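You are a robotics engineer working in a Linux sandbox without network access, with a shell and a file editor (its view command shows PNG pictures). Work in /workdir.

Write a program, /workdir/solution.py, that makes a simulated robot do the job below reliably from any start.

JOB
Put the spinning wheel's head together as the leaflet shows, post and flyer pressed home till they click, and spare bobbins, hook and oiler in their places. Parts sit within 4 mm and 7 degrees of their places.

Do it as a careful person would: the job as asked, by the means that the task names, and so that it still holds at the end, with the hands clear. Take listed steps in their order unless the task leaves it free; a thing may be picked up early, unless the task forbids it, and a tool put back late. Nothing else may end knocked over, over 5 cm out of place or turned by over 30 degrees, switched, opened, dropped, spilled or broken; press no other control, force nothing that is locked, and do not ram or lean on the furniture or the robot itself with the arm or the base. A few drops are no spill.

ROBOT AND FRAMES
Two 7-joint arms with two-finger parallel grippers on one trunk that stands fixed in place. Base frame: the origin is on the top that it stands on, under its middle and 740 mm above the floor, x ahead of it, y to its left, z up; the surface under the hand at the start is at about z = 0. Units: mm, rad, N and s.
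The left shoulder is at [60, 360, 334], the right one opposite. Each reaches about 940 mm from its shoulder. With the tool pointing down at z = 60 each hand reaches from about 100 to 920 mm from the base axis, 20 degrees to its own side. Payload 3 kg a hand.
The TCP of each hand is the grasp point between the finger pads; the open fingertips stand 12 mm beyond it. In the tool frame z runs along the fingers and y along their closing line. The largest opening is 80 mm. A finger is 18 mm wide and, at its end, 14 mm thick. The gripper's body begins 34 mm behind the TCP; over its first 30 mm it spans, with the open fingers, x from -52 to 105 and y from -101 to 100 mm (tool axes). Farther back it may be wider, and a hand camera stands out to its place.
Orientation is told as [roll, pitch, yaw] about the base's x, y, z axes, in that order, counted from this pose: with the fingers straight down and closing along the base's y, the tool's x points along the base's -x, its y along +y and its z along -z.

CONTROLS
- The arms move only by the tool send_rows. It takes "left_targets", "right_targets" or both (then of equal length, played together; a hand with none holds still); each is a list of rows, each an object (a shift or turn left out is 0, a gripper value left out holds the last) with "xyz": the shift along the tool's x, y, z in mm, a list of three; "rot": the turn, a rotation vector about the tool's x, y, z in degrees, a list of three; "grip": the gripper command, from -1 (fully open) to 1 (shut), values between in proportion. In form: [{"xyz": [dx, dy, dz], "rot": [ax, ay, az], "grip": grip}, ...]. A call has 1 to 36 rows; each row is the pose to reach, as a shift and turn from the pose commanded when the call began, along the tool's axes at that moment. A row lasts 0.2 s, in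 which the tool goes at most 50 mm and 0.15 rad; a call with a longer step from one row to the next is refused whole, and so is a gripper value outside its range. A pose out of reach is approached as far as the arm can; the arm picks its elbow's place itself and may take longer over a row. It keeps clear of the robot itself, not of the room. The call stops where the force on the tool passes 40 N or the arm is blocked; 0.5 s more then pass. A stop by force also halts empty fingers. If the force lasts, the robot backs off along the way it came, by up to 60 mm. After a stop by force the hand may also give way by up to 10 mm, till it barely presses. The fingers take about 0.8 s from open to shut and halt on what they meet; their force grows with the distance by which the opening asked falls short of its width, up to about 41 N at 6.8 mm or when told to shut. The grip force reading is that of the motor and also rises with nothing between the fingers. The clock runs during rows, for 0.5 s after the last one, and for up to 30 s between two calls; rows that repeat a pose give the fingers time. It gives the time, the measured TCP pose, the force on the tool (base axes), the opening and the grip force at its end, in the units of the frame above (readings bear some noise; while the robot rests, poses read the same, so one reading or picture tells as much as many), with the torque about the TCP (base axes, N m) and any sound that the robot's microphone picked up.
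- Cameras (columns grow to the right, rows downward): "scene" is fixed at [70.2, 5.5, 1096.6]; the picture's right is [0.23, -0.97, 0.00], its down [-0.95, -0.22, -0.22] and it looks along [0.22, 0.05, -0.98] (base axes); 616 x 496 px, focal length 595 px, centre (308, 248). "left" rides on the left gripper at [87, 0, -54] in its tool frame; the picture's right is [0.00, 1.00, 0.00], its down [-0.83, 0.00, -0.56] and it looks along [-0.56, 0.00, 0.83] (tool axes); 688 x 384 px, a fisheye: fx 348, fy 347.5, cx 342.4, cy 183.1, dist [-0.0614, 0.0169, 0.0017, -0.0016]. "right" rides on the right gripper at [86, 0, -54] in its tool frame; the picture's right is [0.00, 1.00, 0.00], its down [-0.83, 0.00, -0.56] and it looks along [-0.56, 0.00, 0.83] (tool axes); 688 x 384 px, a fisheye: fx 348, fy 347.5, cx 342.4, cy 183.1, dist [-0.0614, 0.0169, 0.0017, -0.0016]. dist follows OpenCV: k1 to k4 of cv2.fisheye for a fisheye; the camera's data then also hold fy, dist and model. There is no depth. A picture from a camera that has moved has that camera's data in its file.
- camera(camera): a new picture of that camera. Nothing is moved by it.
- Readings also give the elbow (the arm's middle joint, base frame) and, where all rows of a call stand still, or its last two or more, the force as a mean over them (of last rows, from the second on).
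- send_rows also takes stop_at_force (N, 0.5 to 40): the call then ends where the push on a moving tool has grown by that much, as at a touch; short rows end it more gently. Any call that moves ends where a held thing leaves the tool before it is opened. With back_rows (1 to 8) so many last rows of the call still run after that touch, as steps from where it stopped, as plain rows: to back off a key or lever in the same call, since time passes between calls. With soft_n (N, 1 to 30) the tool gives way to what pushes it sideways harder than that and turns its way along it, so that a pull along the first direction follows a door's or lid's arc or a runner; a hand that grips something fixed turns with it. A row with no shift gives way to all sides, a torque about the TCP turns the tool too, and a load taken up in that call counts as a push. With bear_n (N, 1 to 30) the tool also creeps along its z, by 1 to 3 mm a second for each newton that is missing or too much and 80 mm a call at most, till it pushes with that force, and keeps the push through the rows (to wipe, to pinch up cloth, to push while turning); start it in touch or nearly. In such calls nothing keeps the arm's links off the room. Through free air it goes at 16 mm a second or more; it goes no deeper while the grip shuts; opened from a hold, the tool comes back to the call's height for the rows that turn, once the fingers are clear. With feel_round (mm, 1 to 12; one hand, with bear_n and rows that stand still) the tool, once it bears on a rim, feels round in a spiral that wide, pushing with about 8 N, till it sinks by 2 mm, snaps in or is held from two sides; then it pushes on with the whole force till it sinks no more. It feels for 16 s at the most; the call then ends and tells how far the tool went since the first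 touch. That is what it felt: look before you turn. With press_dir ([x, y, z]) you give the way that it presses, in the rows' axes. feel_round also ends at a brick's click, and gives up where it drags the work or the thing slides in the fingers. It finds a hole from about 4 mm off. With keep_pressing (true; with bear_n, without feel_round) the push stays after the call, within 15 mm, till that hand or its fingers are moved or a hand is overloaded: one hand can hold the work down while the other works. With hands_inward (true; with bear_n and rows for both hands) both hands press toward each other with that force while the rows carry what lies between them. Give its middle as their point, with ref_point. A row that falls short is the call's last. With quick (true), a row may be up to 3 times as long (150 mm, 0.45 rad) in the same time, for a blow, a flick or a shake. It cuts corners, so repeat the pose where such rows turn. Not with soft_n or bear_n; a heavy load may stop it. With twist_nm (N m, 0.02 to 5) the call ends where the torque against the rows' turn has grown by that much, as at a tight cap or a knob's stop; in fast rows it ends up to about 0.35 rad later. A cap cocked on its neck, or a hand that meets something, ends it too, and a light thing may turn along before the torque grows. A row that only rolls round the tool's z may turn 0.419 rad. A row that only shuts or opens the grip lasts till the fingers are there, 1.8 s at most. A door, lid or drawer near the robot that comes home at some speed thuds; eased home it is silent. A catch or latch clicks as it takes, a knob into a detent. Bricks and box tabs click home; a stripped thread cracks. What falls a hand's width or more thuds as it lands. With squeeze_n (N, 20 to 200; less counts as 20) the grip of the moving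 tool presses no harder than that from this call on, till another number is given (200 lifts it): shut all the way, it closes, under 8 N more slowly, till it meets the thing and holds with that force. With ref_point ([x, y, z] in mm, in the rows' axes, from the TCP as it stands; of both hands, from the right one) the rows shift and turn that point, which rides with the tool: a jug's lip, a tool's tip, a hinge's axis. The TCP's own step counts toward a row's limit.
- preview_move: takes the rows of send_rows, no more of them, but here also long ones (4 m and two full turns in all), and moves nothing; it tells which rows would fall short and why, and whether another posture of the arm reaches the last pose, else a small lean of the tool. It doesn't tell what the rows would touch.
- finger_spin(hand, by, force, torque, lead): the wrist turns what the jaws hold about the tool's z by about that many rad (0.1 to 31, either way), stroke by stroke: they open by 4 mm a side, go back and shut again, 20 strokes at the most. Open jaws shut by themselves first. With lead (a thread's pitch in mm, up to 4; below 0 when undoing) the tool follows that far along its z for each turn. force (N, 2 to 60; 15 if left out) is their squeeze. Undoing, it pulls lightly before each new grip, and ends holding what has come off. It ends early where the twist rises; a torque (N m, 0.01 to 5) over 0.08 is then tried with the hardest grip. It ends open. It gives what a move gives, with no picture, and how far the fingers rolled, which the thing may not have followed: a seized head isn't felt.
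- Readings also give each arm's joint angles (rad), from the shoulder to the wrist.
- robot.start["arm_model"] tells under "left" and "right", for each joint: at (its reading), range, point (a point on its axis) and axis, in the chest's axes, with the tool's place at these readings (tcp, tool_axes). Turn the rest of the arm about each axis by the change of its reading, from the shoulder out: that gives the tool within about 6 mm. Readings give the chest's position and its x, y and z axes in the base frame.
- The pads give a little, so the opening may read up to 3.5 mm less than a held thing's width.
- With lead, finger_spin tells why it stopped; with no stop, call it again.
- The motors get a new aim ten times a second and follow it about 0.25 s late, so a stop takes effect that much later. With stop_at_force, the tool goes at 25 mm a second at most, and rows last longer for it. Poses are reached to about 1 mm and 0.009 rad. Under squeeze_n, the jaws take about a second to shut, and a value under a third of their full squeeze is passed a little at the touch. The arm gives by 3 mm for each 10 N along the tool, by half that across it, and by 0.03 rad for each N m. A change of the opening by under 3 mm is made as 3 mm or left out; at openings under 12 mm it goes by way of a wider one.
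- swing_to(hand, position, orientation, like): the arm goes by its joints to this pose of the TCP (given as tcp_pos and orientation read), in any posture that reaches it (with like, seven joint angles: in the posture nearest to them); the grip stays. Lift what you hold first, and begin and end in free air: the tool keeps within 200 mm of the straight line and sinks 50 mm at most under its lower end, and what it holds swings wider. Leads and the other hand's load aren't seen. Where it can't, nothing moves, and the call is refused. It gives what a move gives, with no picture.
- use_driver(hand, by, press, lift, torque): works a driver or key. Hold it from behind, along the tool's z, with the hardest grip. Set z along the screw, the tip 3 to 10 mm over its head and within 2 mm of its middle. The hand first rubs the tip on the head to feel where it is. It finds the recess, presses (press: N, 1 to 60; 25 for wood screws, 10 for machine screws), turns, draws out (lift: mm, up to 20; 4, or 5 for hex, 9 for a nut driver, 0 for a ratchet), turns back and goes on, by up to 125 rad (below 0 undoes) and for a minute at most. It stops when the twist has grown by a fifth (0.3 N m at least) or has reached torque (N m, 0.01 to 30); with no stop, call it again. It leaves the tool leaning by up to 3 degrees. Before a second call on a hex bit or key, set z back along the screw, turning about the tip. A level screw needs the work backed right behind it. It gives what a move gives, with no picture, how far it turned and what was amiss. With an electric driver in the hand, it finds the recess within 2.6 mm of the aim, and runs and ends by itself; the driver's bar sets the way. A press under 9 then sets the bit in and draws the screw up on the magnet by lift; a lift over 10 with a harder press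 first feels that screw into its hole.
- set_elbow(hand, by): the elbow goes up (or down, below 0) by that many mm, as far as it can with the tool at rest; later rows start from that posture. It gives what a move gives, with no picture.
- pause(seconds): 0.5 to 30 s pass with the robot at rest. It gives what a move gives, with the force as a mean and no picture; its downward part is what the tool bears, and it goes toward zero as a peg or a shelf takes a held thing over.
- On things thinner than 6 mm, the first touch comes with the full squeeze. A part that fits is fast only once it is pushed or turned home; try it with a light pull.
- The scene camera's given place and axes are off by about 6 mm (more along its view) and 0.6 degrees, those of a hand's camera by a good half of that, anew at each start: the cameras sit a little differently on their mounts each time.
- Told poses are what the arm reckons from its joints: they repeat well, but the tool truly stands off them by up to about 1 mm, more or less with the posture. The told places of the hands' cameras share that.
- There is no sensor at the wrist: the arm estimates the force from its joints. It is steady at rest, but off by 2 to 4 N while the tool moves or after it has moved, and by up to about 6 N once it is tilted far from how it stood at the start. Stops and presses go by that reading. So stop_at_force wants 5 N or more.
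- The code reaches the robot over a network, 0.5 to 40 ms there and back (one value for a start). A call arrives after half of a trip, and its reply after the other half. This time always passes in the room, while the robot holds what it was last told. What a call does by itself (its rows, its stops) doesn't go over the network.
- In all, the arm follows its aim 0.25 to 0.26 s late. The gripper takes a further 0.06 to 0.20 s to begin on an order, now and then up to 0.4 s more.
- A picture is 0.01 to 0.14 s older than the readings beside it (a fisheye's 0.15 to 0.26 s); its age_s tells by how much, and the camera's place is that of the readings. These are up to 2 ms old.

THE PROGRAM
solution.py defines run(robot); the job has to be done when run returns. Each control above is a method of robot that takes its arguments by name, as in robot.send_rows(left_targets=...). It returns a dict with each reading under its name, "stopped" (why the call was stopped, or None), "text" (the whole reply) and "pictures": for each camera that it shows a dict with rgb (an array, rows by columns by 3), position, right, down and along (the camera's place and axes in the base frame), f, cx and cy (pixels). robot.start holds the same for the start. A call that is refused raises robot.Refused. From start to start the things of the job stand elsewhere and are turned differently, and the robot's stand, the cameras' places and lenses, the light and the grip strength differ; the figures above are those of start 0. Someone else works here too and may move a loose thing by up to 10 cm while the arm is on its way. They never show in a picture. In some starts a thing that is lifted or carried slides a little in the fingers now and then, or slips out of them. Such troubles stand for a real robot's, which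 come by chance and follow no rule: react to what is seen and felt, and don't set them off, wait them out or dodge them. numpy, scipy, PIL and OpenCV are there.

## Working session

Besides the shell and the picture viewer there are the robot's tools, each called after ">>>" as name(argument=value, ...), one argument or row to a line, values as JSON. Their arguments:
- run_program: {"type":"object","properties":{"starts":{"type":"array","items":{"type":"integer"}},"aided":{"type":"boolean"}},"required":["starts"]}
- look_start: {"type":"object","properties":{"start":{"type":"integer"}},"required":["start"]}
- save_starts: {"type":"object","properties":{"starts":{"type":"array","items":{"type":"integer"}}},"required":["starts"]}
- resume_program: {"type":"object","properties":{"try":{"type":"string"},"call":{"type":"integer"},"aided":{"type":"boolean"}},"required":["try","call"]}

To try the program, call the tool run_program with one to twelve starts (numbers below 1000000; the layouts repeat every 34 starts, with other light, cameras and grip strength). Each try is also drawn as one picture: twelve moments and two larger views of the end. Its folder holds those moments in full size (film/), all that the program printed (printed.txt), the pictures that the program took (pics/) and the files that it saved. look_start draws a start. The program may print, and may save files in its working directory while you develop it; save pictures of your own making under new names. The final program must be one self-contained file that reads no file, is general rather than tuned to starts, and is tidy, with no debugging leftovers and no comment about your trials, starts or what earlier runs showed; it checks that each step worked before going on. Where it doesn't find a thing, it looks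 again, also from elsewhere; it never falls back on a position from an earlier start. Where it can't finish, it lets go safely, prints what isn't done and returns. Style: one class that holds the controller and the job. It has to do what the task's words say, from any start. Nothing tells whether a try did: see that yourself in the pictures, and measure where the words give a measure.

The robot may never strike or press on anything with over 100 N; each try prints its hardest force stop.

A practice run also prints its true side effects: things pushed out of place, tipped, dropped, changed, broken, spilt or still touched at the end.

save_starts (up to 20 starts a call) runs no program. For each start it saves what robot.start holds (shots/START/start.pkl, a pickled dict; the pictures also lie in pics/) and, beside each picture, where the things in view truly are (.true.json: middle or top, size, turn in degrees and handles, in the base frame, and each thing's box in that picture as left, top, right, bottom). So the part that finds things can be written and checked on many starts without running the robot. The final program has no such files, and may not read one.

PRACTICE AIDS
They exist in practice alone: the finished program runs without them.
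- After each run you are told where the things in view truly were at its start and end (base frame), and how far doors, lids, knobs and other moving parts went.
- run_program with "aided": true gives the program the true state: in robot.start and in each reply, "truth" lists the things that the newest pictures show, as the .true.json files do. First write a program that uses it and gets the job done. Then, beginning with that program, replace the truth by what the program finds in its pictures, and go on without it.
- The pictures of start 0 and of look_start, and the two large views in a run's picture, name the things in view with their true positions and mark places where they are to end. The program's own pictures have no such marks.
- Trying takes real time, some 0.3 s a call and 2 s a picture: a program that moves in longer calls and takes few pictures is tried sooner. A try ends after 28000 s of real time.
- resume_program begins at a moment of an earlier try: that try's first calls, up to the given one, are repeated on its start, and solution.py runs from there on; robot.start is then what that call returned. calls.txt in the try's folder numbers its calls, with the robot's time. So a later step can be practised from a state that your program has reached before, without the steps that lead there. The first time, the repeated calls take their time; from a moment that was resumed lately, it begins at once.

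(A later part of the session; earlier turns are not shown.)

```bash
cd /workdir/my; cat src/5_job.py
```

```text
# ---------------------------------------------------------------- the job

MOUNT_SIGMA = np.array([3, 3, 3, 0.006, 0.006, 0.006])
TOOL_SIGMA = np.array([0.4, 0.4, 0.4, 0.0008, 0.0008, 0.0008])
TABLE = (0, 755), (-1000, 1200)
NEAREST_WALL, NEAREST_END = 670, 440
HAND_LIMITS = -100, 930
SWEEP = (('left', 700, 180), ('left', 350, 180), ('left', 100, 0), ('left', 520, 0),
         ('right', -420, 180), ('right', -60, 180), ('right', -250, 0))
SEEN, SURE = 0.3, 0.3
TRIES, LAST_RESORT = 10, 3
LEAD_IN = 28.0
FALLS = 0, 1, 7, 14
PROBES = [[(0, 0)], [(0, 0)], 1.3 * ANY_ROLL[::4, :2, 0], 2.6 * ANY_ROLL[::2, :2, 0]]
NUDGES = 0, 0, 2.6, -2.6, 0, -4.5, 4.5, 1.5
RESTING = np.array([0.35, -0.5, -1.2, 2.05, -0.5, 1.4, -0.8])
TIGHTEST_ELBOW = 3.0

# A station is a path of tool poses, with the arm's posture at each of them.
Station = namedtuple('Station', 'arm path joints cost index')


class Setback(Exception):
    """A step did not work."""


class NoPlan(Setback):
    """A step could not be planned."""


class Slip(Exception):
    """A part has left the fingers."""


class Job:
    def __init__(self, robot):
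        self.robot = robot
        self.random = np.random.default_rng(0)
        self.mount = {camera: np.eye(4) for camera in HANDS + ('scene',)}
        self.table_tint = {}
        self.at = {}
        self.on = {}
        self.clicked = False
        self.setbacks = 0
        self.spindle_in_doubt = False
        self.lost_at = np.array([350.0, 0, 0])
        self.taken_from = {}
        self.keep_out = []
        self.top = TABLE
        self.room = surroundings(NEAREST_WALL, -NEAREST_END, NEAREST_END)
        self.first_base = None
        self.arms = {}
        for hand in HANDS:
            model = robot.start['arm_model'][hand]
            low, high = np.array(model['range']).T
            high[3] = min(high[3], TIGHTEST_ELBOW)
            self.arms[hand] = SimpleNamespace(
                hand=hand, sign=JOINT_SIGN[hand], low=low, high=high, shoulder=np.add(model['point'][0], robot.start['chest position']),
                aim=None, load=None, hold=None, grip=None, way_out=[], watching=False, slipped=False)
        self.note(robot.start)

    # ------------------------------------------------------------ the controls

    def note(self, reply):
        """Take over the readings of a reply."""
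        self.reply = reply
        self.clicked |= any(sound in str(reply.get('heard')) for sound in ('snap', 'click'))
        for hand, arm in self.arms.items():
            arm.tool = shift(*reply[hand + '_tcp_pos'])
            arm.tool[:3, :3] = Rotation.from_euler('xyz', reply[hand + '_orientation']).as_matrix() @ POINTING_DOWN
            arm.joints = np.array(reply[hand + '_joint angles'])
            arm.width = reply[hand + '_gripper_width']
            arm.force = np.array(reply.get(hand + '_mean force', reply[hand + '_wrist_force']))
            if arm.aim is None:
                arm.aim = arm.tool
        for arm in self.arms.values():
            dropped = f'({arm.hand} hand): the held thing left' in str(reply.get('stopped'))
            if arm.load and (dropped or arm.width < max(arm.hold.width - 6, 0.4 * arm.hold.width)):
                name, arm.load, arm.slipped, self.lost_at = arm.load, None, True, spot(arm.tool)
                for each in self.arms.values():
                    each.aim = each.tool
                raise Slip(f'the {name} slipped out of the fingers')

    def other(self, arm):
        return self.arms[HANDS[arm.hand == 'left']]

    def free_arms(self):
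        return [arm for arm in self.arms.values() if not arm.load]

    def send(self, arm, poses, step=30.0, **options):
        """Run the tool along straight lines through the poses; tell why it stopped early, if it did."""
        poses = subdivide([arm.aim] + list(poses), step, 7.0)
        for i in range(0, len(poses), 35):
            changes = [untwist(inverse(arm.aim) @ T) for T in poses[i:i + 35]]
            rows = [{'xyz': c[:3].tolist(), 'rot': np.degrees(c[3:]).tolist()} for c in changes + changes[-1:]]
            self.note(self.robot.send_rows(**{arm.hand + '_targets': rows}, **options))
            arm.aim = poses[i:i + 35][-1]
            if self.reply['stopped'] or np.linalg.norm(spot(arm.aim) - spot(arm.tool)) > 16:
                arm.aim = arm.tool
                return self.reply['stopped'] or 'fell short'
        return None

    def jaws(self, arm, width, **options):
        self.note(self.robot.send_rows(**{arm.hand + '_targets': [{'grip': 1 - width / 40}] * 2}, **options))

    def swing(self, arm, joints, halvings=2):
        """Go to a posture by the joints, and tell whether the arm got there; a refused swing is tried in halves."""
        tool = link_poses(arm, joints)[0, 6]
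        try:
            self.note(self.robot.swing_to(
                hand=arm.hand, position=spot(tool).tolist(), like=joints.tolist(),
                orientation=Rotation.from_matrix(tool[:3, :3] @ POINTING_DOWN).as_euler('xyz').tolist()))
        except self.robot.Refused:
            if not halvings:
                raise NoPlan(f'the {arm.hand} arm cannot swing there') from None
            return self.swing(arm, (arm.joints + joints) / 2, halvings - 1) and self.swing(arm, joints, halvings - 1)
        arm.aim = arm.tool
        return not self.reply['stopped'] and np.linalg.norm(spot(tool) - spot(arm.tool)) < 8

    # ------------------------------------------------------------ keeping clear

    def obstacles(self, without=(), more=(), table=True):
        things = [(T, MODELS[name].solids) for name, T in self.at.items() if name not in without]
        return pack([(np.eye(4), STAND + [TABLE_TOP] * table + self.room + self.keep_out), *things, *more])

    def tool_balls(self, width, load=None, grip=None):
        """Balls in the tool's frame that cover the hand and what it holds."""
        balls = [HAND_BALLS, finger_balls(width)]
        if load:
            held = fill(MODELS[load].solids, 9)
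            balls.append(np.c_[carry(grip, held[:, :3]), held[:, 3]])
        return np.vstack(balls)

    def hull(self, arm, links, extra=np.zeros((0, 4))):
        """Coarse balls of a whole arm with its hand: centres for each posture, and radii."""
        hand = np.vstack([HAND_HULL, extra])
        return np.concatenate([arm_balls(arm.hand, links), carry(links[:, 6], hand[:, :3])], 1), np.r_[ARM_BALLS[:, 4], hand[:, 3]]

    def arm_gaps(self, arm, links, solids, partner=None, extra=np.zeros((0, 4))):
        """Least gap of an arm's links to the things, to itself and to the other arm in the postures `partner`."""
        centres, radii = self.hull(arm, links, extra)
        link = np.r_[ARM_LINK, np.full(len(radii) - len(ARM_LINK), 7)]
        moving, upper, lower, wrist = (link > 1) & (link < 7), link < 3, link > 3, (link > 4) & (link < 7)
        gaps = np.minimum(clearance(solids, centres[:, moving], radii[moving]),
                          ball_gaps(centres[:, upper], radii[upper], centres[:, lower], radii[lower]) - 20)
        hand = np.vstack([HAND_BALLS[::2], finger_balls(30)[::7]])
        gaps = np.minimum(gaps, clearance(TRUNK, carry(links[:, 6], hand[:, :3]), hand[:, 3], 62) - max(22 - 7 * self.setbacks, 0))
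        gaps = np.minimum(gaps, clearance(TRUNK, centres[:, wrist], radii[wrist], 52) - 12)
        rear, ceiling = HAND_LIMITS
        gaps = np.minimum(gaps, np.minimum(centres[:, link == 7, 0] - rear, ceiling - centres[:, link == 7, 2]).min(1))
        forearm = (link == 4) & (np.r_[ARM_BALLS[:, 3], np.zeros(len(radii) - len(ARM_LINK))] < -100)
        gaps = np.minimum(gaps, 15 + ball_gaps(centres[:, forearm], radii[forearm], centres[:, link == 7], radii[link == 7]))
        if partner is not None:
            for others in self.hull(self.other(arm), link_poses(self.other(arm), partner))[0]:
                gaps = np.minimum(gaps, ball_gaps(centres, radii, others[None], radii[:len(others)]) - 27)
        return gaps

    def screen(self, arm, paths, costs, balls, solids, margin):
        """The costs of tool paths (n, k, 4, 4): endless where the hand would touch something or cannot reach."""
        costs = np.array(costs, float)
        for k in reversed(range(paths.shape[1])):
            live = np.flatnonzero(np.isfinite(costs))
            gap = clearance(solids, carry(paths[live, k], balls[:, :3]), balls[:, 3], margin + 10)
            costs[live] += np.where(gap > margin, 3 / paths.shape[1] * (1 - (gap - margin) / 10) ** 2, np.inf)
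        for k in {0, paths.shape[1] - 1}:
            live = np.flatnonzero(np.isfinite(costs))
            q, room = postures(arm, paths[live, k], 36)
            costs[live] += 0.15 * np.where(room > 0.04, strain(arm, q), np.inf).min(1)
        return costs

    def stations(self, arm, paths, costs, balls, solids, margin=2.0, partner=RESTING):
        """The clear and reachable ones among tool paths, the best first; after setbacks the order is shaken up."""
        costs = self.screen(arm, paths, costs, balls, solids, margin) + 0.7 * self.setbacks * self.random.random(len(paths))
        live, middle, rated = np.flatnonzero(np.isfinite(costs)), (2 * paths.shape[1]) // 3, []
        q, room = postures(arm, paths[live, middle])
        awkward = np.where(room > 0.06, strain(arm, q), np.inf)
        for _ in range(4 if len(paths) > 100 else 8):
            rows = np.flatnonzero(np.isfinite(awkward).any(1))
            if not len(rows):
                break
            index = np.argmin(awkward[rows], 1)
            trial = q[rows, index]
            gap = self.arm_gaps(arm, link_poses(arm, trial), solids, partner)
            rating = (costs[live[rows]] + awkward[rows, index] + 2 * (1 - gap / 40) ** 2
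                      + 0.2 * apart(trial, arm.joints))
            rated += [(rating[i], live[rows[i]], trial[i]) for i in np.flatnonzero(gap > 7)]
            awkward[rows] = np.where(np.abs(q[rows] - trial[:, None]).max(-1) < 0.3, np.inf, awkward[rows])
        done = []
        for cost, i, trial in sorted(rated, key=lambda r: r[0])[:30]:
            if all(i != k or (len(paths) < 8 and apart(trial, q) > 0.35) for k, q in done):
                joints = self.run_through(arm, paths[i], middle, trial, solids, partner)
                if joints is not None:
                    done.append((i, trial))
                    yield Station(arm, paths[i], joints, cost, i)

    def run_through(self, arm, path, middle, joints, solids, partner):
        """The postures in which an arm runs clear along a path, by way of the given one at its middle pose; or None."""
        for q in (relax(arm, joints), joints):
            legs = {middle: q[None]}
            for k in (*range(middle + 1, len(path)), *range(middle - 1, -1, -1)):
                last = k + np.sign(middle - k)
                legs[k] = follow(arm, legs[last][-1], subdivide(path[[last, k]], 25))
                if legs[k] is None:
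                    break
            else:
                if self.at_ease(arm, np.vstack(list(legs.values())), solids, partner):
                    return np.array([legs[k][-1] for k in range(len(path))])
        return None

    def at_ease(self, arm, way, solids, partner):
        """Whether postures keep off the joints' limits, off those in which the arm locks, and off the things."""
        links = link_poses(arm, way)
        return (np.minimum(way - arm.low, arm.high - way).min() > 0.04 and np.linalg.svd(jacobian(arm, links))[1].min() > 30
                and self.arm_gaps(arm, links, solids, partner).min() > 5)

    def passage(self, arm, ends, care):
        """A function that tells how far the way between two postures is clear; it asks for less room near a route's ends."""
        other, balls = self.other(arm), self.tool_balls(arm.width, arm.load, arm.grip)
        solids = self.obstacles(more=[(other.tool @ other.grip, MODELS[other.load].solids)] if other.load else [])
        extra = balls[len(HAND_BALLS) + len(finger_balls(0)):][::6] + (0, 0, 0, 8)

        def measure(joints):
            links = link_poses(arm, joints)
            centres = carry(links[:, 6], balls[:, :3])
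            return np.c_[clearance(solids, centres, balls[:, 3]), self.arm_gaps(arm, links, solids, other.joints, extra),
                         (centres[..., 2] - balls[:, 3]).min(1)], spot(links[:, 6])

        end_gaps, end_tips = measure(ends)

        def advance(a, b):
            marks = carry(link_poses(arm, np.linspace(a, b, 7))[:, 6], [(0, 0, -250), (110, 100, 0), (-110, -100, 0)])
            line = np.linspace(a, b, int(np.linalg.norm(np.diff(marks, axis=0), axis=-1).sum(0).max() / 16) + 3)
            for i in range(1, len(line), 12):
                gaps, tips = measure(line[i:i + 12])
                away = np.linalg.norm(tips[:, None] - end_tips, axis=-1)[..., None]
                needed = (end_gaps - (2, 2, 10) + care * away * (0.15, 0.05, 0.25)).min(1)
                clear = (gaps > np.minimum(needed, (12, 6, 20) + care * np.array((16, 12, 110)))).all(1)
                if not clear.all():
                    return line[i + np.argmin(clear) - 1]
            return b

        return advance

    def route(self, arm, goal):
        """Postures that lead clear of everything toward the goal, and whether they get there; a tree of them is grown from either end."""
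        ends = np.array([arm.joints, goal])
        trees = [[[end]] for end in ends]
        for trial in range(400):
            if trial % 100 == 0:
                advance = self.passage(arm, ends, 1 - trial / 350)
                if advance(arm.joints, goal) is goal:
                    return [goal], True
            side = trial % 2 if trial < 40 else int(self.random.random() * sum(map(len, trees)) < len(trees[0]))
            if trial < 8 or self.random.random() < 0.6:
                chain = trees[side][0 if trial < 8 else self.random.integers(len(trees[side]))]
                tool, stray = link_poses(arm, chain[-1])[0, 6], min(trial // 2 / 6, 1) * self.random.normal(0, (50, 50, 50, 0.2, 0.2, 0.3))
                way = follow(arm, chain[-1], subdivide([tool, shift(z=150 if trial < 8 else 60) @ tool @ twist(stray)], 80, 20))
                target = chain[-1] if way is None else way[-1] + self.random.normal(0, 0.04 * (trial > 8), 7)
            else:
                target = self.random.dirichlet((1, 1, 0.4)) @ [*ends, RESTING] + self.random.normal(0, 0.2 + trial / 500, 7)
                target[1] -= 0.3
                chain = min(trees[side], key=lambda chain: apart(chain[-1], target) + 0.2 * len(chain))
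            target = np.clip(target, arm.low + 0.06, arm.high - 0.06)
            node = advance(chain[-1], target)
            if apart(node, chain[-1]) > 0.06:
                chain = chain + [node if node is target else 0.8 * node + 0.2 * chain[-1]]
                trees[side].append(chain)
                for other in sorted(trees[1 - side], key=lambda other: apart(other[-1], node) - self.random.random())[:2]:
                    if advance(chain[-1], other[-1]) is other[-1]:
                        return shortened((chain + other[::-1])[::1 - 2 * side], advance), True
        return shortened(min(trees[0], key=lambda chain: apart(chain[-1], goal)), advance), False

    def travel(self, arm, way):
        """Swing through postures, in pieces that each keep the tool near a straight line."""
        for goal in way:
            start, arm.watching = arm.joints, False
            for count in range(1, 9):
                tips = spot(link_poses(arm, np.linspace(start, goal, 4 * count + 1))[:, 6])
                pieces = np.array([tips[4 * i:4 * i + 5] for i in range(count)])
                chords = np.linspace(pieces[:, 0], pieces[:, 4], 5, axis=1)
                sinks = pieces[:, [0, 4], 2].min(1) - pieces[..., 2].min(1)
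                if np.linalg.norm(pieces - chords, axis=-1).max() < 110 and sinks.max() < 30:
                    break
            stages = np.linspace(start, goal, count + 1)
            for before, joints in zip(stages, stages[1:]):
                if not self.swing(arm, joints):
                    self.swing(arm, before)
                    raise Setback(f'the {arm.hand} arm was stopped on its way')

    def park(self, arm):
        """Take an arm as near to its resting posture as it can get; tell whether it got there."""
        way, arrives = self.route(arm, RESTING) if np.abs(arm.joints - RESTING).max() > 0.25 else ([], True)
        self.travel(arm, way)
        return arrives

    def make_room(self, arm):
        """Park an arm; where the other one bars its way, the two give way in turn."""
        for _ in range(3):
            if self.park(arm):
                return
            self.park(self.other(arm))

    def go(self, station, beside=False):
        """Bring an arm to the start of a station; the other arm makes room unless it works beside it."""
        arm, other = station.arm, self.other(station.arm)
        if not beside:
            way = np.vstack([np.linspace(arm.joints, station.joints[0], 8), station.joints])
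            if ball_gaps(*self.hull(arm, link_poses(arm, way)), *self.hull(other, link_poses(other, other.joints))).min() < 90:
                self.make_room(other)
        way, arrives = self.route(arm, station.joints[0])
        if not arrives and not beside and np.abs(other.joints - RESTING).max() > 0.25:
            self.make_room(other)
            way, arrives = self.route(arm, station.joints[0])
        try:
            self.travel(arm, way if arrives else [])
        except NoPlan:
            return False
        return arrives

    def reach(self, stations, beside=False, width=None):
        """Go to the first of the stations that there is a way to, with the jaws at a width."""
        for station in islice(stations, 4):
            if width is not None and abs(station.arm.width - width) > 3:
                self.jaws(station.arm, width)
            if self.go(station, beside):
                return station
        raise NoPlan('there is no clear way there')
```

```bash
cd /workdir/my; cat src/6_see.py src/6_tfind.py
```

```text
    # ------------------------------------------------------------ seeing

    def snap(self, camera):
        """Take a picture, and keep with it how the hands stood."""
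        view = read_picture(self.robot.camera(camera=camera)['pictures'][camera])
        view.camera, view.tint = camera, tints(view.rgb)
        if camera not in self.table_tint:
            self.table_tint[camera] = table_tint(view.rgb)
        if camera in HANDS:
            self.arms[camera].tool = view.told @ inverse(CAMERA_MOUNT)
        view.tools = {hand: arm.tool for hand, arm in self.arms.items()}
        view.holds = {hand: (arm.width, arm.load, arm.grip) for hand, arm in self.arms.items()}
        view.links = {hand: link_poses(arm, arm.joints) for hand, arm in self.arms.items()}
        return view

    def bodies(self, view, without=()):
        """The solids that may hide something in a view, in lists with their poses."""
        placed = [(np.eye(4), STAND)] + [(T, MODELS[name].solids) for name, T in self.at.items() if name not in without]
        for hand, (width, load, grip) in view.holds.items():
            if 'fingers' not in without:
                placed.append((view.tools[hand], HAND_BODY + finger_solids(width + 1)))
            if load and load not in without:
                placed.append((view.tools[hand] @ grip, MODELS[load].solids))
            if hand != view.camera:
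                placed.append((view.tools[hand], CAMERA_BODY))
                placed += [(shift(*c), [rod(-r, r, r, 'robot')]) for c, r in zip(arm_balls(hand, view.links[hand])[0], ARM_BALLS[:, 4])]
        return placed

    def viewpoints(self, arms, points, distance, without=(), unlike=(), facing=None, partner=RESTING, beside=None):
        """Stations from which a hand's camera sees the points, from another side than the views `unlike`."""
        middle = points.mean(0)
        sides = [Z] + [spot(turn(Z, a + e) @ turn(Y, e), Z) for e in (20, 38, 56, 72) for a in range(0, 360, 30)]
        eyes = np.array([frame(middle + d * side, -side, X + 0.01 * Y) @ turn(Z, roll) @ turn(X, -3)
                         for d in (distance, 1.3 * distance) for side in sides for roll in range(0, 360, 45)])
        tools = eyes @ inverse(CAMERA_MOUNT)
        lean = angle(tools[:, :3, 2], -Z)
        eyes, tools, lean = eyes[lean < 62], tools[lean < 62], lean[lean < 62]
        sight = spot(eyes) - middle
        costs = (lean / 60) ** 2 + 3 * (np.linalg.norm(sight, axis=1) / distance - 1)
        costs += (angle(sight, Z) / 49 if facing is None else angle(sight, facing) / 30) ** 2
        for view in unlike:
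            costs += 3 * np.maximum(1 - angle(sight, spot(view.told) - middle) / 45, 0)
            costs += 1.5 * np.maximum(1 - angle(tools[:, :3, 0], view.tools['left' if view.camera == 'scene' else view.camera][:3, 0]) / 100, 0)
        seen = carry(inverse(eyes), points)
        across, down = (np.degrees(np.arctan2(seen[..., i], seen[..., 2])) for i in (0, 1))
        costs += 8 * np.mean((np.abs(across) > 48) | (down < -26) | (down > 15), 1)
        covers = self.obstacles(without, [(beside.tool, HAND_BODY + CAMERA_BODY + finger_solids(beside.width))] if beside else [])
        places, index = np.unique(spot(eyes).round(), axis=0, return_inverse=True)
        costs += 8 * np.array([hidden(covers, eye, points, 6).mean() for eye in places])[index.ravel()]
        return merge(*(self.stations(arm, tools[:, None], costs, self.tool_balls(arm.width, arm.load, arm.grip),
                                     self.obstacles(), 25, partner) for arm in arms), key=lambda station: station.cost)

    def eye(self, view):
        return view.told @ self.mount[view.camera]

    def traced(self, view, eye, model, T, blockers, spacing=1.5):
        """The visible outline of a model at a pose: points in the camera's axes, pixels, normals, runs, weights."""
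        to_camera = inverse(eye) @ T
        origin = spot(inverse(to_camera))
        middle = np.mean([s.pose[:3, 3] for s in model.solids], 0)
        line = outline(model, origin, spacing * np.linalg.norm(origin - middle) / view.focal[0])
        seen = carry(to_camera, line.points)
        pixels, normals = drawn(view, seen, line.outward @ to_camera[:3, :3].T, line.along @ to_camera[:3, :3].T)
        keep = in_picture(view, pixels) & (seen[:, 2] > 10)
        cores = [s._replace(half=s.half - 0.3 * s.fillet) for s in model.solids]
        keep[keep] = ~hidden(pack([(np.eye(4), cores)]), origin, line.points[keep], 2.5)
        keep[keep] = ~hidden(blockers, eye[:3, 3], carry(T, line.points[keep]), 2.5)
        return SimpleNamespace(points=line.points[keep], seen=seen[keep], pixels=pixels[keep], normals=normals[keep],
                               outward=line.outward[keep], along=line.along[keep], run=line.run[keep], weight=line.weight[keep])

    def fit(self, items, views, reaches=(5, 3, 2, 1.5), calibrate=False):
        """Move the items until their outlines lie on the edges in the views, and tell in each how well they do."""
        cameras = sorted({view.camera for view in views}) if calibrate else []
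        holders = [item.hand for item in items if item.hand]
        sigma = [item.sigma for item in items] + [MOUNT_SIGMA] * len(cameras)
        sigma += [TOOL_SIGMA * (len(views) > 1 and view.camera not in holders) * (1 + len(holders)) for view in views]
        sigma = np.maximum(np.concatenate(sigma), 1e-6)
        state = np.zeros(len(sigma))
        state[6 * len(items):6 * (len(items) + len(cameras))] = np.ravel([untwist(self.mount[c]) for c in cameras])
        starts = [item.pose for item in items]
        for reach in reaches:
            rows, misses, weights, owners = [], [], [], []
            self.dbg = []  #DBG
            for v, view in enumerate(views):
                wobble = 6 * (len(items) + len(cameras) + v)
                for i, item in enumerate(items):
                    rides = item.hand == view.camera
                    eye = self.eye(view) @ (np.eye(4) if rides else twist(state[wobble:wobble + 6]))
                    holder = view.tools[item.hand] if item.hand else np.eye(4)
                    line = self.traced(view, eye, item.model, holder @ item.pose, pack(self.bodies(view, item.names)))
                    if len(line.run) < 8:
                        continue
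                    miss, clear = nearest_edges(view, line.pixels, line.normals, line.run, reach)
                    slope = np.stack([np.sum((project(view, line.seen + 0.1 * a) - line.pixels) * line.normals, 1)
                                      for a in (X, Y, Z)], 1) / 0.1
                    J = np.zeros((len(miss), len(state)))
                    to_axes = inverse(holder @ item.axes) @ eye
                    push = slope @ to_axes[:3, :3].T
                    J[:, 6 * i:6 * i + 6] = np.c_[push, np.cross(carry(to_axes, line.seen), push)]
                    by_camera = -np.c_[slope, np.cross(line.seen, slope)]
                    if not rides:
                        J[:, wobble:wobble + 6] = by_camera
                    if calibrate:
                        k = 6 * (len(items) + cameras.index(view.camera))
                        J[:, k:k + 6] = by_camera
                    rows.append(J)
                    misses.append(miss)
                    nearness = 1 if item.focus is None else 2 / (1 + np.sum((line.points - item.focus) ** 2, 1) / 30 ** 2)
                    weights.append(np.c_[line.weight * nearness, clear])
                    owners.append(np.full((len(miss), 2), (i, v)))
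                    self.dbg.append((v, i, line, miss, clear, slope))  #DBG
            if not rows:
                for item in items:
                    item.support = item.count = item.evidence = 0
                return
            J, miss, weight, owner = (np.concatenate(a) for a in (rows, misses, weights, owners))
            change = np.zeros(len(state))
            for scale in (0.8 * reach, 0.5 * reach, 0.35 * reach, 0.3 * reach):
                w = 0.25 * weight.prod(1) / (1 + ((miss - J @ change) / scale) ** 2) ** 2
                normal = (J.T * w) @ J + np.diag(sigma ** -2)
                change = np.linalg.solve(normal, (J.T * w) @ miss - state / sigma ** 2)
            state += change
            for i, item in enumerate(items):
                item.pose = item.axes @ twist(state[6 * i:6 * i + 6]) @ inverse(item.axes) @ starts[i]
            for c, camera in enumerate(cameras):
                self.mount[camera] = twist(state[6 * (len(items) + c):][:6])
        on_edge = weight.prod(1) * (np.abs(miss - J @ change) < 1.0)
        for i, item in enumerate(items):
            mine = owner[:, 0] == i
            hits, counts = (np.bincount(owner[mine, 1], values[mine], len(views)) for values in (on_edge, weight[:, 0]))
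            item.count, item.support, item.evidence = counts.sum(), hits.sum() / max(counts.sum(), 1), np.mean((hits + 15) / (counts + 30))
    # ------------------------------------------------------------ finding

    def group(self, name):
        return [name] + [part for part, (carrier, _) in self.on.items() if carrier == name]

    def model_of(self, name, parts=None):
        """The model of a thing with all that it carries, or with some of those parts."""
        parts = self.group(name)[1:] if parts is None else parts
        return combined([(np.eye(4), MODELS[name])] + [(self.on[part][1], MODELS[part]) for part in parts])

    def move(self, name, pose):
        """Note a new pose of a thing, and with it those of the parts that it carries."""
        self.at[name] = pose
        self.at.update({part: pose @ self.on[part][1] for part in self.group(name)[1:]})

    def forget(self, name):
        for thing in self.group(name):
            self.at.pop(thing, None)

    def points_of(self, name):
        return carry(self.at[name], fill(MODELS[name].solids, 30)[:, :3])

    def overhead(self, views, masks, grid, stuff, z):
        """For each view a map of how much the spots at a height look like a stuff, and one of how well it shows them."""
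        maps = []
        for view, mask in zip(views, masks):
            points = (spot(inverse(self.eye(view)), (0, 0, z)) + grid @ self.eye(view)[:2, :3]).astype(np.float32)
            pixels = project(view, points)
            tint = sample(np.dstack([view.tint - self.table_tint[view.camera], mask.astype(np.float32)]), pixels)
            weight = in_picture(view, pixels) * (1 - tint[..., 2]) * view.focal[0] ** 2 / np.sum(points ** 2, -1)
            maps.append((likeness(tint[..., :2], stuff), np.minimum(weight, 0.7)))
        return np.float32(maps).swapaxes(0, 1)

    def matches(self, name, views, area, level, without):
        """Where in an area the colours in the views best match a thing that rests at a level: scores, rests and poses."""
        def within_and_beside(like, weight):
            """Maps of how much a spot speaks for a match that covers it, and against one beside it; unseen spots speak against."""
            total = weight.sum(0) + 0.08
            return np.sum(like * weight, 0) / total, ((np.sum(np.sqrt(like) * weight, 0) + 0.06) / total) ** 2

        model = self.model_of(name)
        size = np.ptp(fill(model.solids, 9)[:, :3], axis=0).max() + 18
        cell = float(np.clip(size / 30, 3, 8))
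        grid, found = chart(area, cell), []
        if not grid.size:
            return found
        masks = [silhouettes(view, self.eye(view), self.bodies(view, without) + [(np.eye(4), self.keep_out)]) for view in views]
        for tilt, roll in RESTS[name]:
            rest = resting(model, tilt, roll)
            layers = template(model, rest, cell)
            maps = [within_and_beside(*self.overhead(views, masks, grid, stuff, level + z)) for stuff, z, _, _ in layers]
            is_round = tilt % 180 == 0 and all(s.round for s in model.solids)
            for yaw in (0,) if is_round else range(0, 360, 6 if size > 200 else 12):
                score = 0
                for (_, _, points, weights), pair in zip(layers, maps):
                    cells = np.rint(points @ turn(Z, yaw)[:2, :2].T / cell).astype(int)
                    span = np.abs(cells).max()
                    kernel = np.zeros((2 * span + 1,) * 2, np.float32)
                    np.add.at(kernel, tuple((cells + span).T), weights)
                    for like, half in zip(pair, (kernel.clip(min=0), kernel.clip(max=0))):
                        score = score + cv2.filter2D(like, -1, half, borderType=cv2.BORDER_CONSTANT)
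                peaks = np.argwhere((score == cv2.dilate(score, np.ones((9, 9)))) & (score > 0.1))
                found += [(score[i, k], (tilt, roll, level), shift(*grid[i, k], level) @ turn(Z, yaw) @ rest) for i, k in peaks]
        return found

    def guesses(self, name, views, area):
        """Likely poses of a thing, each with its score and with whether it is raised: once work is under way, a part may lie on the base or a board."""
        group, model = self.group(name), self.model_of(name)
        inner = fill(model.solids, 9)[:, :3]
        size = np.ptp(inner, axis=0).max() + 18
        tops = [top for top in TOPS if top in self.at and name in PARTS and self.first_base is not None]
        found = self.matches(name, views, area, 0, group)
        for top in tops:
            near = np.array([np.clip(span, *limits) for span, limits in zip(around(self.points_of(top), size / 2), area)])
            found += [match for share in (0.5, 1) for match in self.matches(name, views, near, share * TOPS[top], group + tops)]
        ground = pack([(self.at[top], MODELS[top].solids) for top in tops])
        known, kept = self.obstacles(group if name in PARTS else self.at), []
        for score, rest, T in sorted(found, key=lambda match: -match[0])[:900]:
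            rivals = [np.linalg.norm(carry(T, inner) - points, axis=1).max() for _, other, points, _ in kept if other == rest]
            if len(rivals) < (3 if rest[2] else 6) and min(rivals, default=size) > 0.45 * size:
                pose = settled(model, T, ground) if rest[2] else T
                rise = spot(pose, middle_of(model))[2] - spot(T, middle_of(model))[2]
                on_table = all(low + 15 < v < high - 15 for v, (low, high) in zip(spot(pose, middle_of(model)), self.top))
                if on_table and -0.8 * rest[2] <= rise < 14 and distances(known, carry(pose, inner)).min() > -3:
                    kept.append((score, rest, carry(T, inner), pose))
        return [(score, pose, rest[2] > 0) for score, rest, _, pose in kept if score > 0.5 * kept[0][0]]

    def colouring(self, item, views):
        """From 0 to 1, how well the colours in some views agree with those of a match."""
        own, likes = pack([(item.pose, item.model.solids)]), [0.0]
        for view, solid in product(views, item.model.solids):
            eye, balls = self.eye(view), fill([solid], 4)
            points = carry(item.pose, balls[:, :3])
            points += balls[:, 3:] * unit(spot(eye) - points)
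            pixels = project(view, carry(inverse(eye), points))
            shown = in_picture(view, pixels) & ~hidden(own, spot(eye), points, 3) & ~hidden(pack(self.bodies(view, item.names)), spot(eye), points)
            likes += list(likeness(sample(view.tint, pixels[shown]) - self.table_tint[view.camera], solid.stuff))
        return np.mean(likes)

    def find(self, name, views, area=None, expected=()):
        """The poses in which some views may show a thing with what it carries, as matched items, the best first."""
        model, items = self.model_of(name), []
        guesses = self.guesses(name, views, area or self.top)
        guesses += [(score, T @ roll, raised) for score, T, raised in guesses[:3] for roll in ANY_ROLL[2:12:2] if name == 'post' and abs(T[2, 2]) > 0.9]
        guesses += [(max(guesses[0][0] if guesses else 0, 0.35), pose, raised) for pose, raised in expected]
        for score, T, raised in guesses:
            middle = spot(T, middle_of(model))
            item = sought(self.group(name), model, T, (8, 8, 2 * raised, 3 * raised, 3 * raised, 8), shift(*middle))
            shown = self.showing(middle, views)
            blur = 6 * shown[-1].focal[0] / np.linalg.norm(spot(shown[-1].told) - middle) * (1 if name in PARTS else 2)
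            self.fit([item], shown, np.geomspace(max(blur, 3), 1.8, 5))
            item.rating = np.sqrt(score) * item.support * item.count / (item.count + 25) * (1 - 0.1 * raised)
            item.raised, item.colour = raised, self.colouring(item, shown)
            item.score = score  #DBG
            items.append(item)
        fair = sorted((item for item in items if item.rating > 0.12), key=lambda item: -item.rating)
        ties = sum(item.rating > 0.82 * fair[0].rating for item in fair)
        return sorted(fair[:ties], key=lambda item: -item.rating * (item.colour + 0.1)) + fair[ties:]

    def glimpse(self, name, views):
        """Note the best match for a thing, if there is a fair one."""
        for item in self.find(name, views)[:1]:
            if item.rating > 0.15:
                self.move(name, item.pose)
        return name in self.at

    def showing(self, point, views):
        """The three views that show a point largest."""
        def size(view):
            seen = spot(inverse(self.eye(view)), point)
            return in_picture(view, project(view, seen), 10) * view.focal[0] / np.linalg.norm(seen)
        return sorted(views, key=size)[-3:]

    def calibrate(self, views):
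        """Match the large things and the cameras' places on their mounts together."""
        names = [*TOPS, 'red bobbin', 'green bobbin']
        items = [sought([name], MODELS[name], self.at[name], (15, 15, 0, 0, 0, 3), shift(*spot(self.at[name]))) for name in names]
        self.fit(items, views, (12, 8, 5, 3, 2, 1.5), calibrate=True)
        for name, item in zip(TOPS, items):
            self.move(name, item.pose)

    def map_table(self, views):
        """Find how far the table reaches, with the wall behind it, and fence off the leaflets and whatever else is not of this job."""
        cell, self.keep_out = 10, []
        grid = chart(TABLE, cell)
        masks = [silhouettes(view, self.eye(view), self.bodies(view)) for view in views]
        like, weight = self.overhead(views, masks, grid, 'table', 0)
        bare = np.max(like * (weight > 0.05), 0) > 0.5
        depths = np.max(ndimage.binary_opening(bare, np.ones((5, 3))) * grid[..., 0], 0)
        sides = grid[0, depths > 0, 1]
        wall = max(np.percentile(depths[depths > 0], 90), NEAREST_WALL)
        self.top = (0, wall), (sides.min(), sides.max() + cell)
        self.room = surroundings(wall, *self.top[1])
        other = ~bare & (weight.max(0) > 0.1) & (grid[..., 0] < wall - cell)
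        other &= (grid[..., 1] > sides.min()) & (grid[..., 1] < sides.max() - 30)
        paper = np.max(self.overhead(views, masks, grid, 'paper', 0)[0] * (weight > 0.05), 0) > 0.5
        sheets, count = ndimage.label(ndimage.binary_opening(ndimage.binary_closing(other & paper, np.ones((3, 3))), np.ones((3, 3))))
        for label in range(1, count + 1):
            sheet = sheets == label
            columns = np.flatnonzero(sheet.any(0))
            x, y = grid[np.argmax(sheet[:, columns], 0), columns].T
            if len(columns) > 15 and np.median(x) > 350:
                slope, offset = theilslopes(x, y)[:2]
                ends = np.array([(offset + slope * v - cell, v, 0) for v in y[np.abs(x - offset - slope * y) < 2 * cell][[0, -1]]])
                self.keep_out += easel(frame(ends.mean(0), Z, (1, -slope, 0)), np.linalg.norm(ends[1] - ends[0]) + 3 * cell)
        things = self.obstacles(table=False)
        other &= distances(things, np.c_[grid.reshape(-1, 2), np.full(other.size, 10)]).min(1).reshape(other.shape) > 15
        blobs, _ = ndimage.label(ndimage.uniform_filter((other & (grid[..., 0] > 100)).astype(float), 8) > 0.72)
        for label in np.flatnonzero(np.bincount(blobs.ravel()) > 75)[1:]:
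            middle, (length, width), yaw = cv2.minAreaRect(grid[blobs == label])
            self.keep_out.append(slab(length + 70, width + 70, 105, 'other', at=shift(*middle) @ turn(Z, yaw)))
        self.dbg_map = bare, other, paper  #DBG

    def sweep(self, offset):
        """Views from high above all along the table, from places that are shifted by an offset."""
        views = []
        for hand, y, roll in SWEEP:
            arm = self.arms[hand]
            options = [(ahead, up, more) for ahead in (0, 40, 80) for up in (0, 50) for more in (0, 20, -20)]
            tools = np.array([frame(np.add((330 + ahead, y, 470 + up), offset), -Z, Y) @ turn(Z, roll + more)
                              for ahead, up, more in options]) @ inverse(CAMERA_MOUNT)
            costs = np.abs(options) @ (1 / 40, 1 / 50, 1 / 10)
            with suppress(Setback):
                if not arm.load:
                    self.reach(self.stations(arm, tools[:, None], costs, self.tool_balls(arm.width), self.obstacles(), 20))
                    views.append(self.snap(hand))
        return views + [self.snap('scene')]

    def look(self, points, distance, unlike=(), arms=None, without=()):
        """A view of some points from a free hand."""
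        return self.snap(self.reach(self.viewpoints(arms or self.free_arms(), points, distance, without, unlike)).arm.hand)

    def survey(self):
        """Find all things, and learn how the cameras sit."""
        self.on = {part: (board, T) for board, seats in SEATS.items() for part, T in seats.items()}
        self.keep_out = [box((0, 800), (-2000, 2000), (0, 170), 'other'), box((470, 800), (-2000, 2000), (0, 280), 'other')]
        views, unknown = [], self.keep_out
        for offset in (0, 0, 0), (50, 120, 0), (-40, -120, 0):
            self.keep_out = unknown
            views += self.sweep(offset)
            self.keep_out = []
            if all([name in self.at or self.glimpse(name, views) for name in TOPS]):
                break
        else:
            raise Setback('the base or a board is not to be seen')
        self.calibrate(views)
        self.map_table(views)
        loose = [name for name in PARTS if name not in self.on]
        for name in loose:
            self.glimpse(name, views)
        for hand, board in (('right', 'bobbin board'), ('left', 'spindle board')):
            close = []
            for name in ('base', board, 'base'):
                with suppress(Setback):
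                    close.append(self.look(self.points_of(name), 250, close, [self.arms[hand]], self.group(name)))
            views += close
        self.calibrate(views)
        self.map_table(views)
        for name in loose:
            with suppress(Setback):
                self.locate(name, views)

    def inspect(self, name, item, views):
        """Look at a match from close by, from up to three sides; give the best match there, and add the views to the others."""
        close = []
        for count in range(3):
            self.move(name, item.pose)
            points = self.points_of(name)
            with suppress(Setback):
                close.append(self.look(points, 200 if name in PARTS else 300, close, without=self.group(name)))
            self.forget(name)
            if close:
                item = next(iter(self.find(name, close, around(points, 30), [(item.pose, item.raised)])), None)
            if not item or (count and not 0.6 * SURE < item.rating < SURE) or (item.rating > 1.4 * SURE and not item.raised):
                break
        views += close
        return item

    def search(self, name, views, last, expected):
        """The pose of a thing, made sure of from close by; go on to further views, first about its last place, until it is found."""
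        tried, best = [], None
        for attempt in range(5):
            if attempt > 2:
                views += self.sweep(self.random.uniform((-120, -130, -90), (60, 130, 0)))
            elif attempt or not views:
                with suppress(Setback):
                    views.append(self.look(last * (1, 1, 0) + (110 + 50 * attempt) * np.array([X, Y, -X, -Y]), 330 + 50 * attempt, views[-2:]))
            for item in self.find(name, views, None, expected) if views else ():
                middle = spot(item.pose, middle_of(item.model))
                if all(np.linalg.norm(middle - other) > 25 for other in tried) and (item.rating > 0.2 or attempt > 1):
                    tried.append(middle)
                    item = self.inspect(name, item, views)
                    if item and (not best or item.rating > best.rating):
                        best = item
                    if (best and best.rating > SURE) or len(tried) > 2 * attempt + 1:
                        break
            if best and best.rating > SURE - 0.025 * attempt:
                return best.pose
        raise Setback(f'the {name} is not to be found')

    def locate(self, name, views=()):
        """Find a thing anew. A part may be where it was, where it was taken from, or on its way in."""
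        before = self.at.get(name)
        last = self.lost_at if before is None else spot(before)
        expected = [] if views else [(T, name in PARTS) for T in (before, self.taken_from.get(name)) if T is not None]
        if name in PARTS and not views and np.linalg.norm(last - spot(self.at['base'], mouth(name))) < 170:
            expected += [(self.place_of(name) @ short_of(name, mm), True) for mm in np.arange(0, PARTS[name].entry if name in ON_AXLE else 1, 10)]
        self.on.pop(name, None)
        self.forget(name)
        try:
            self.move(name, self.search(name, list(views), last, expected))
        finally:
            if name in TOPS and name not in self.at:
                self.move(name, before)
```

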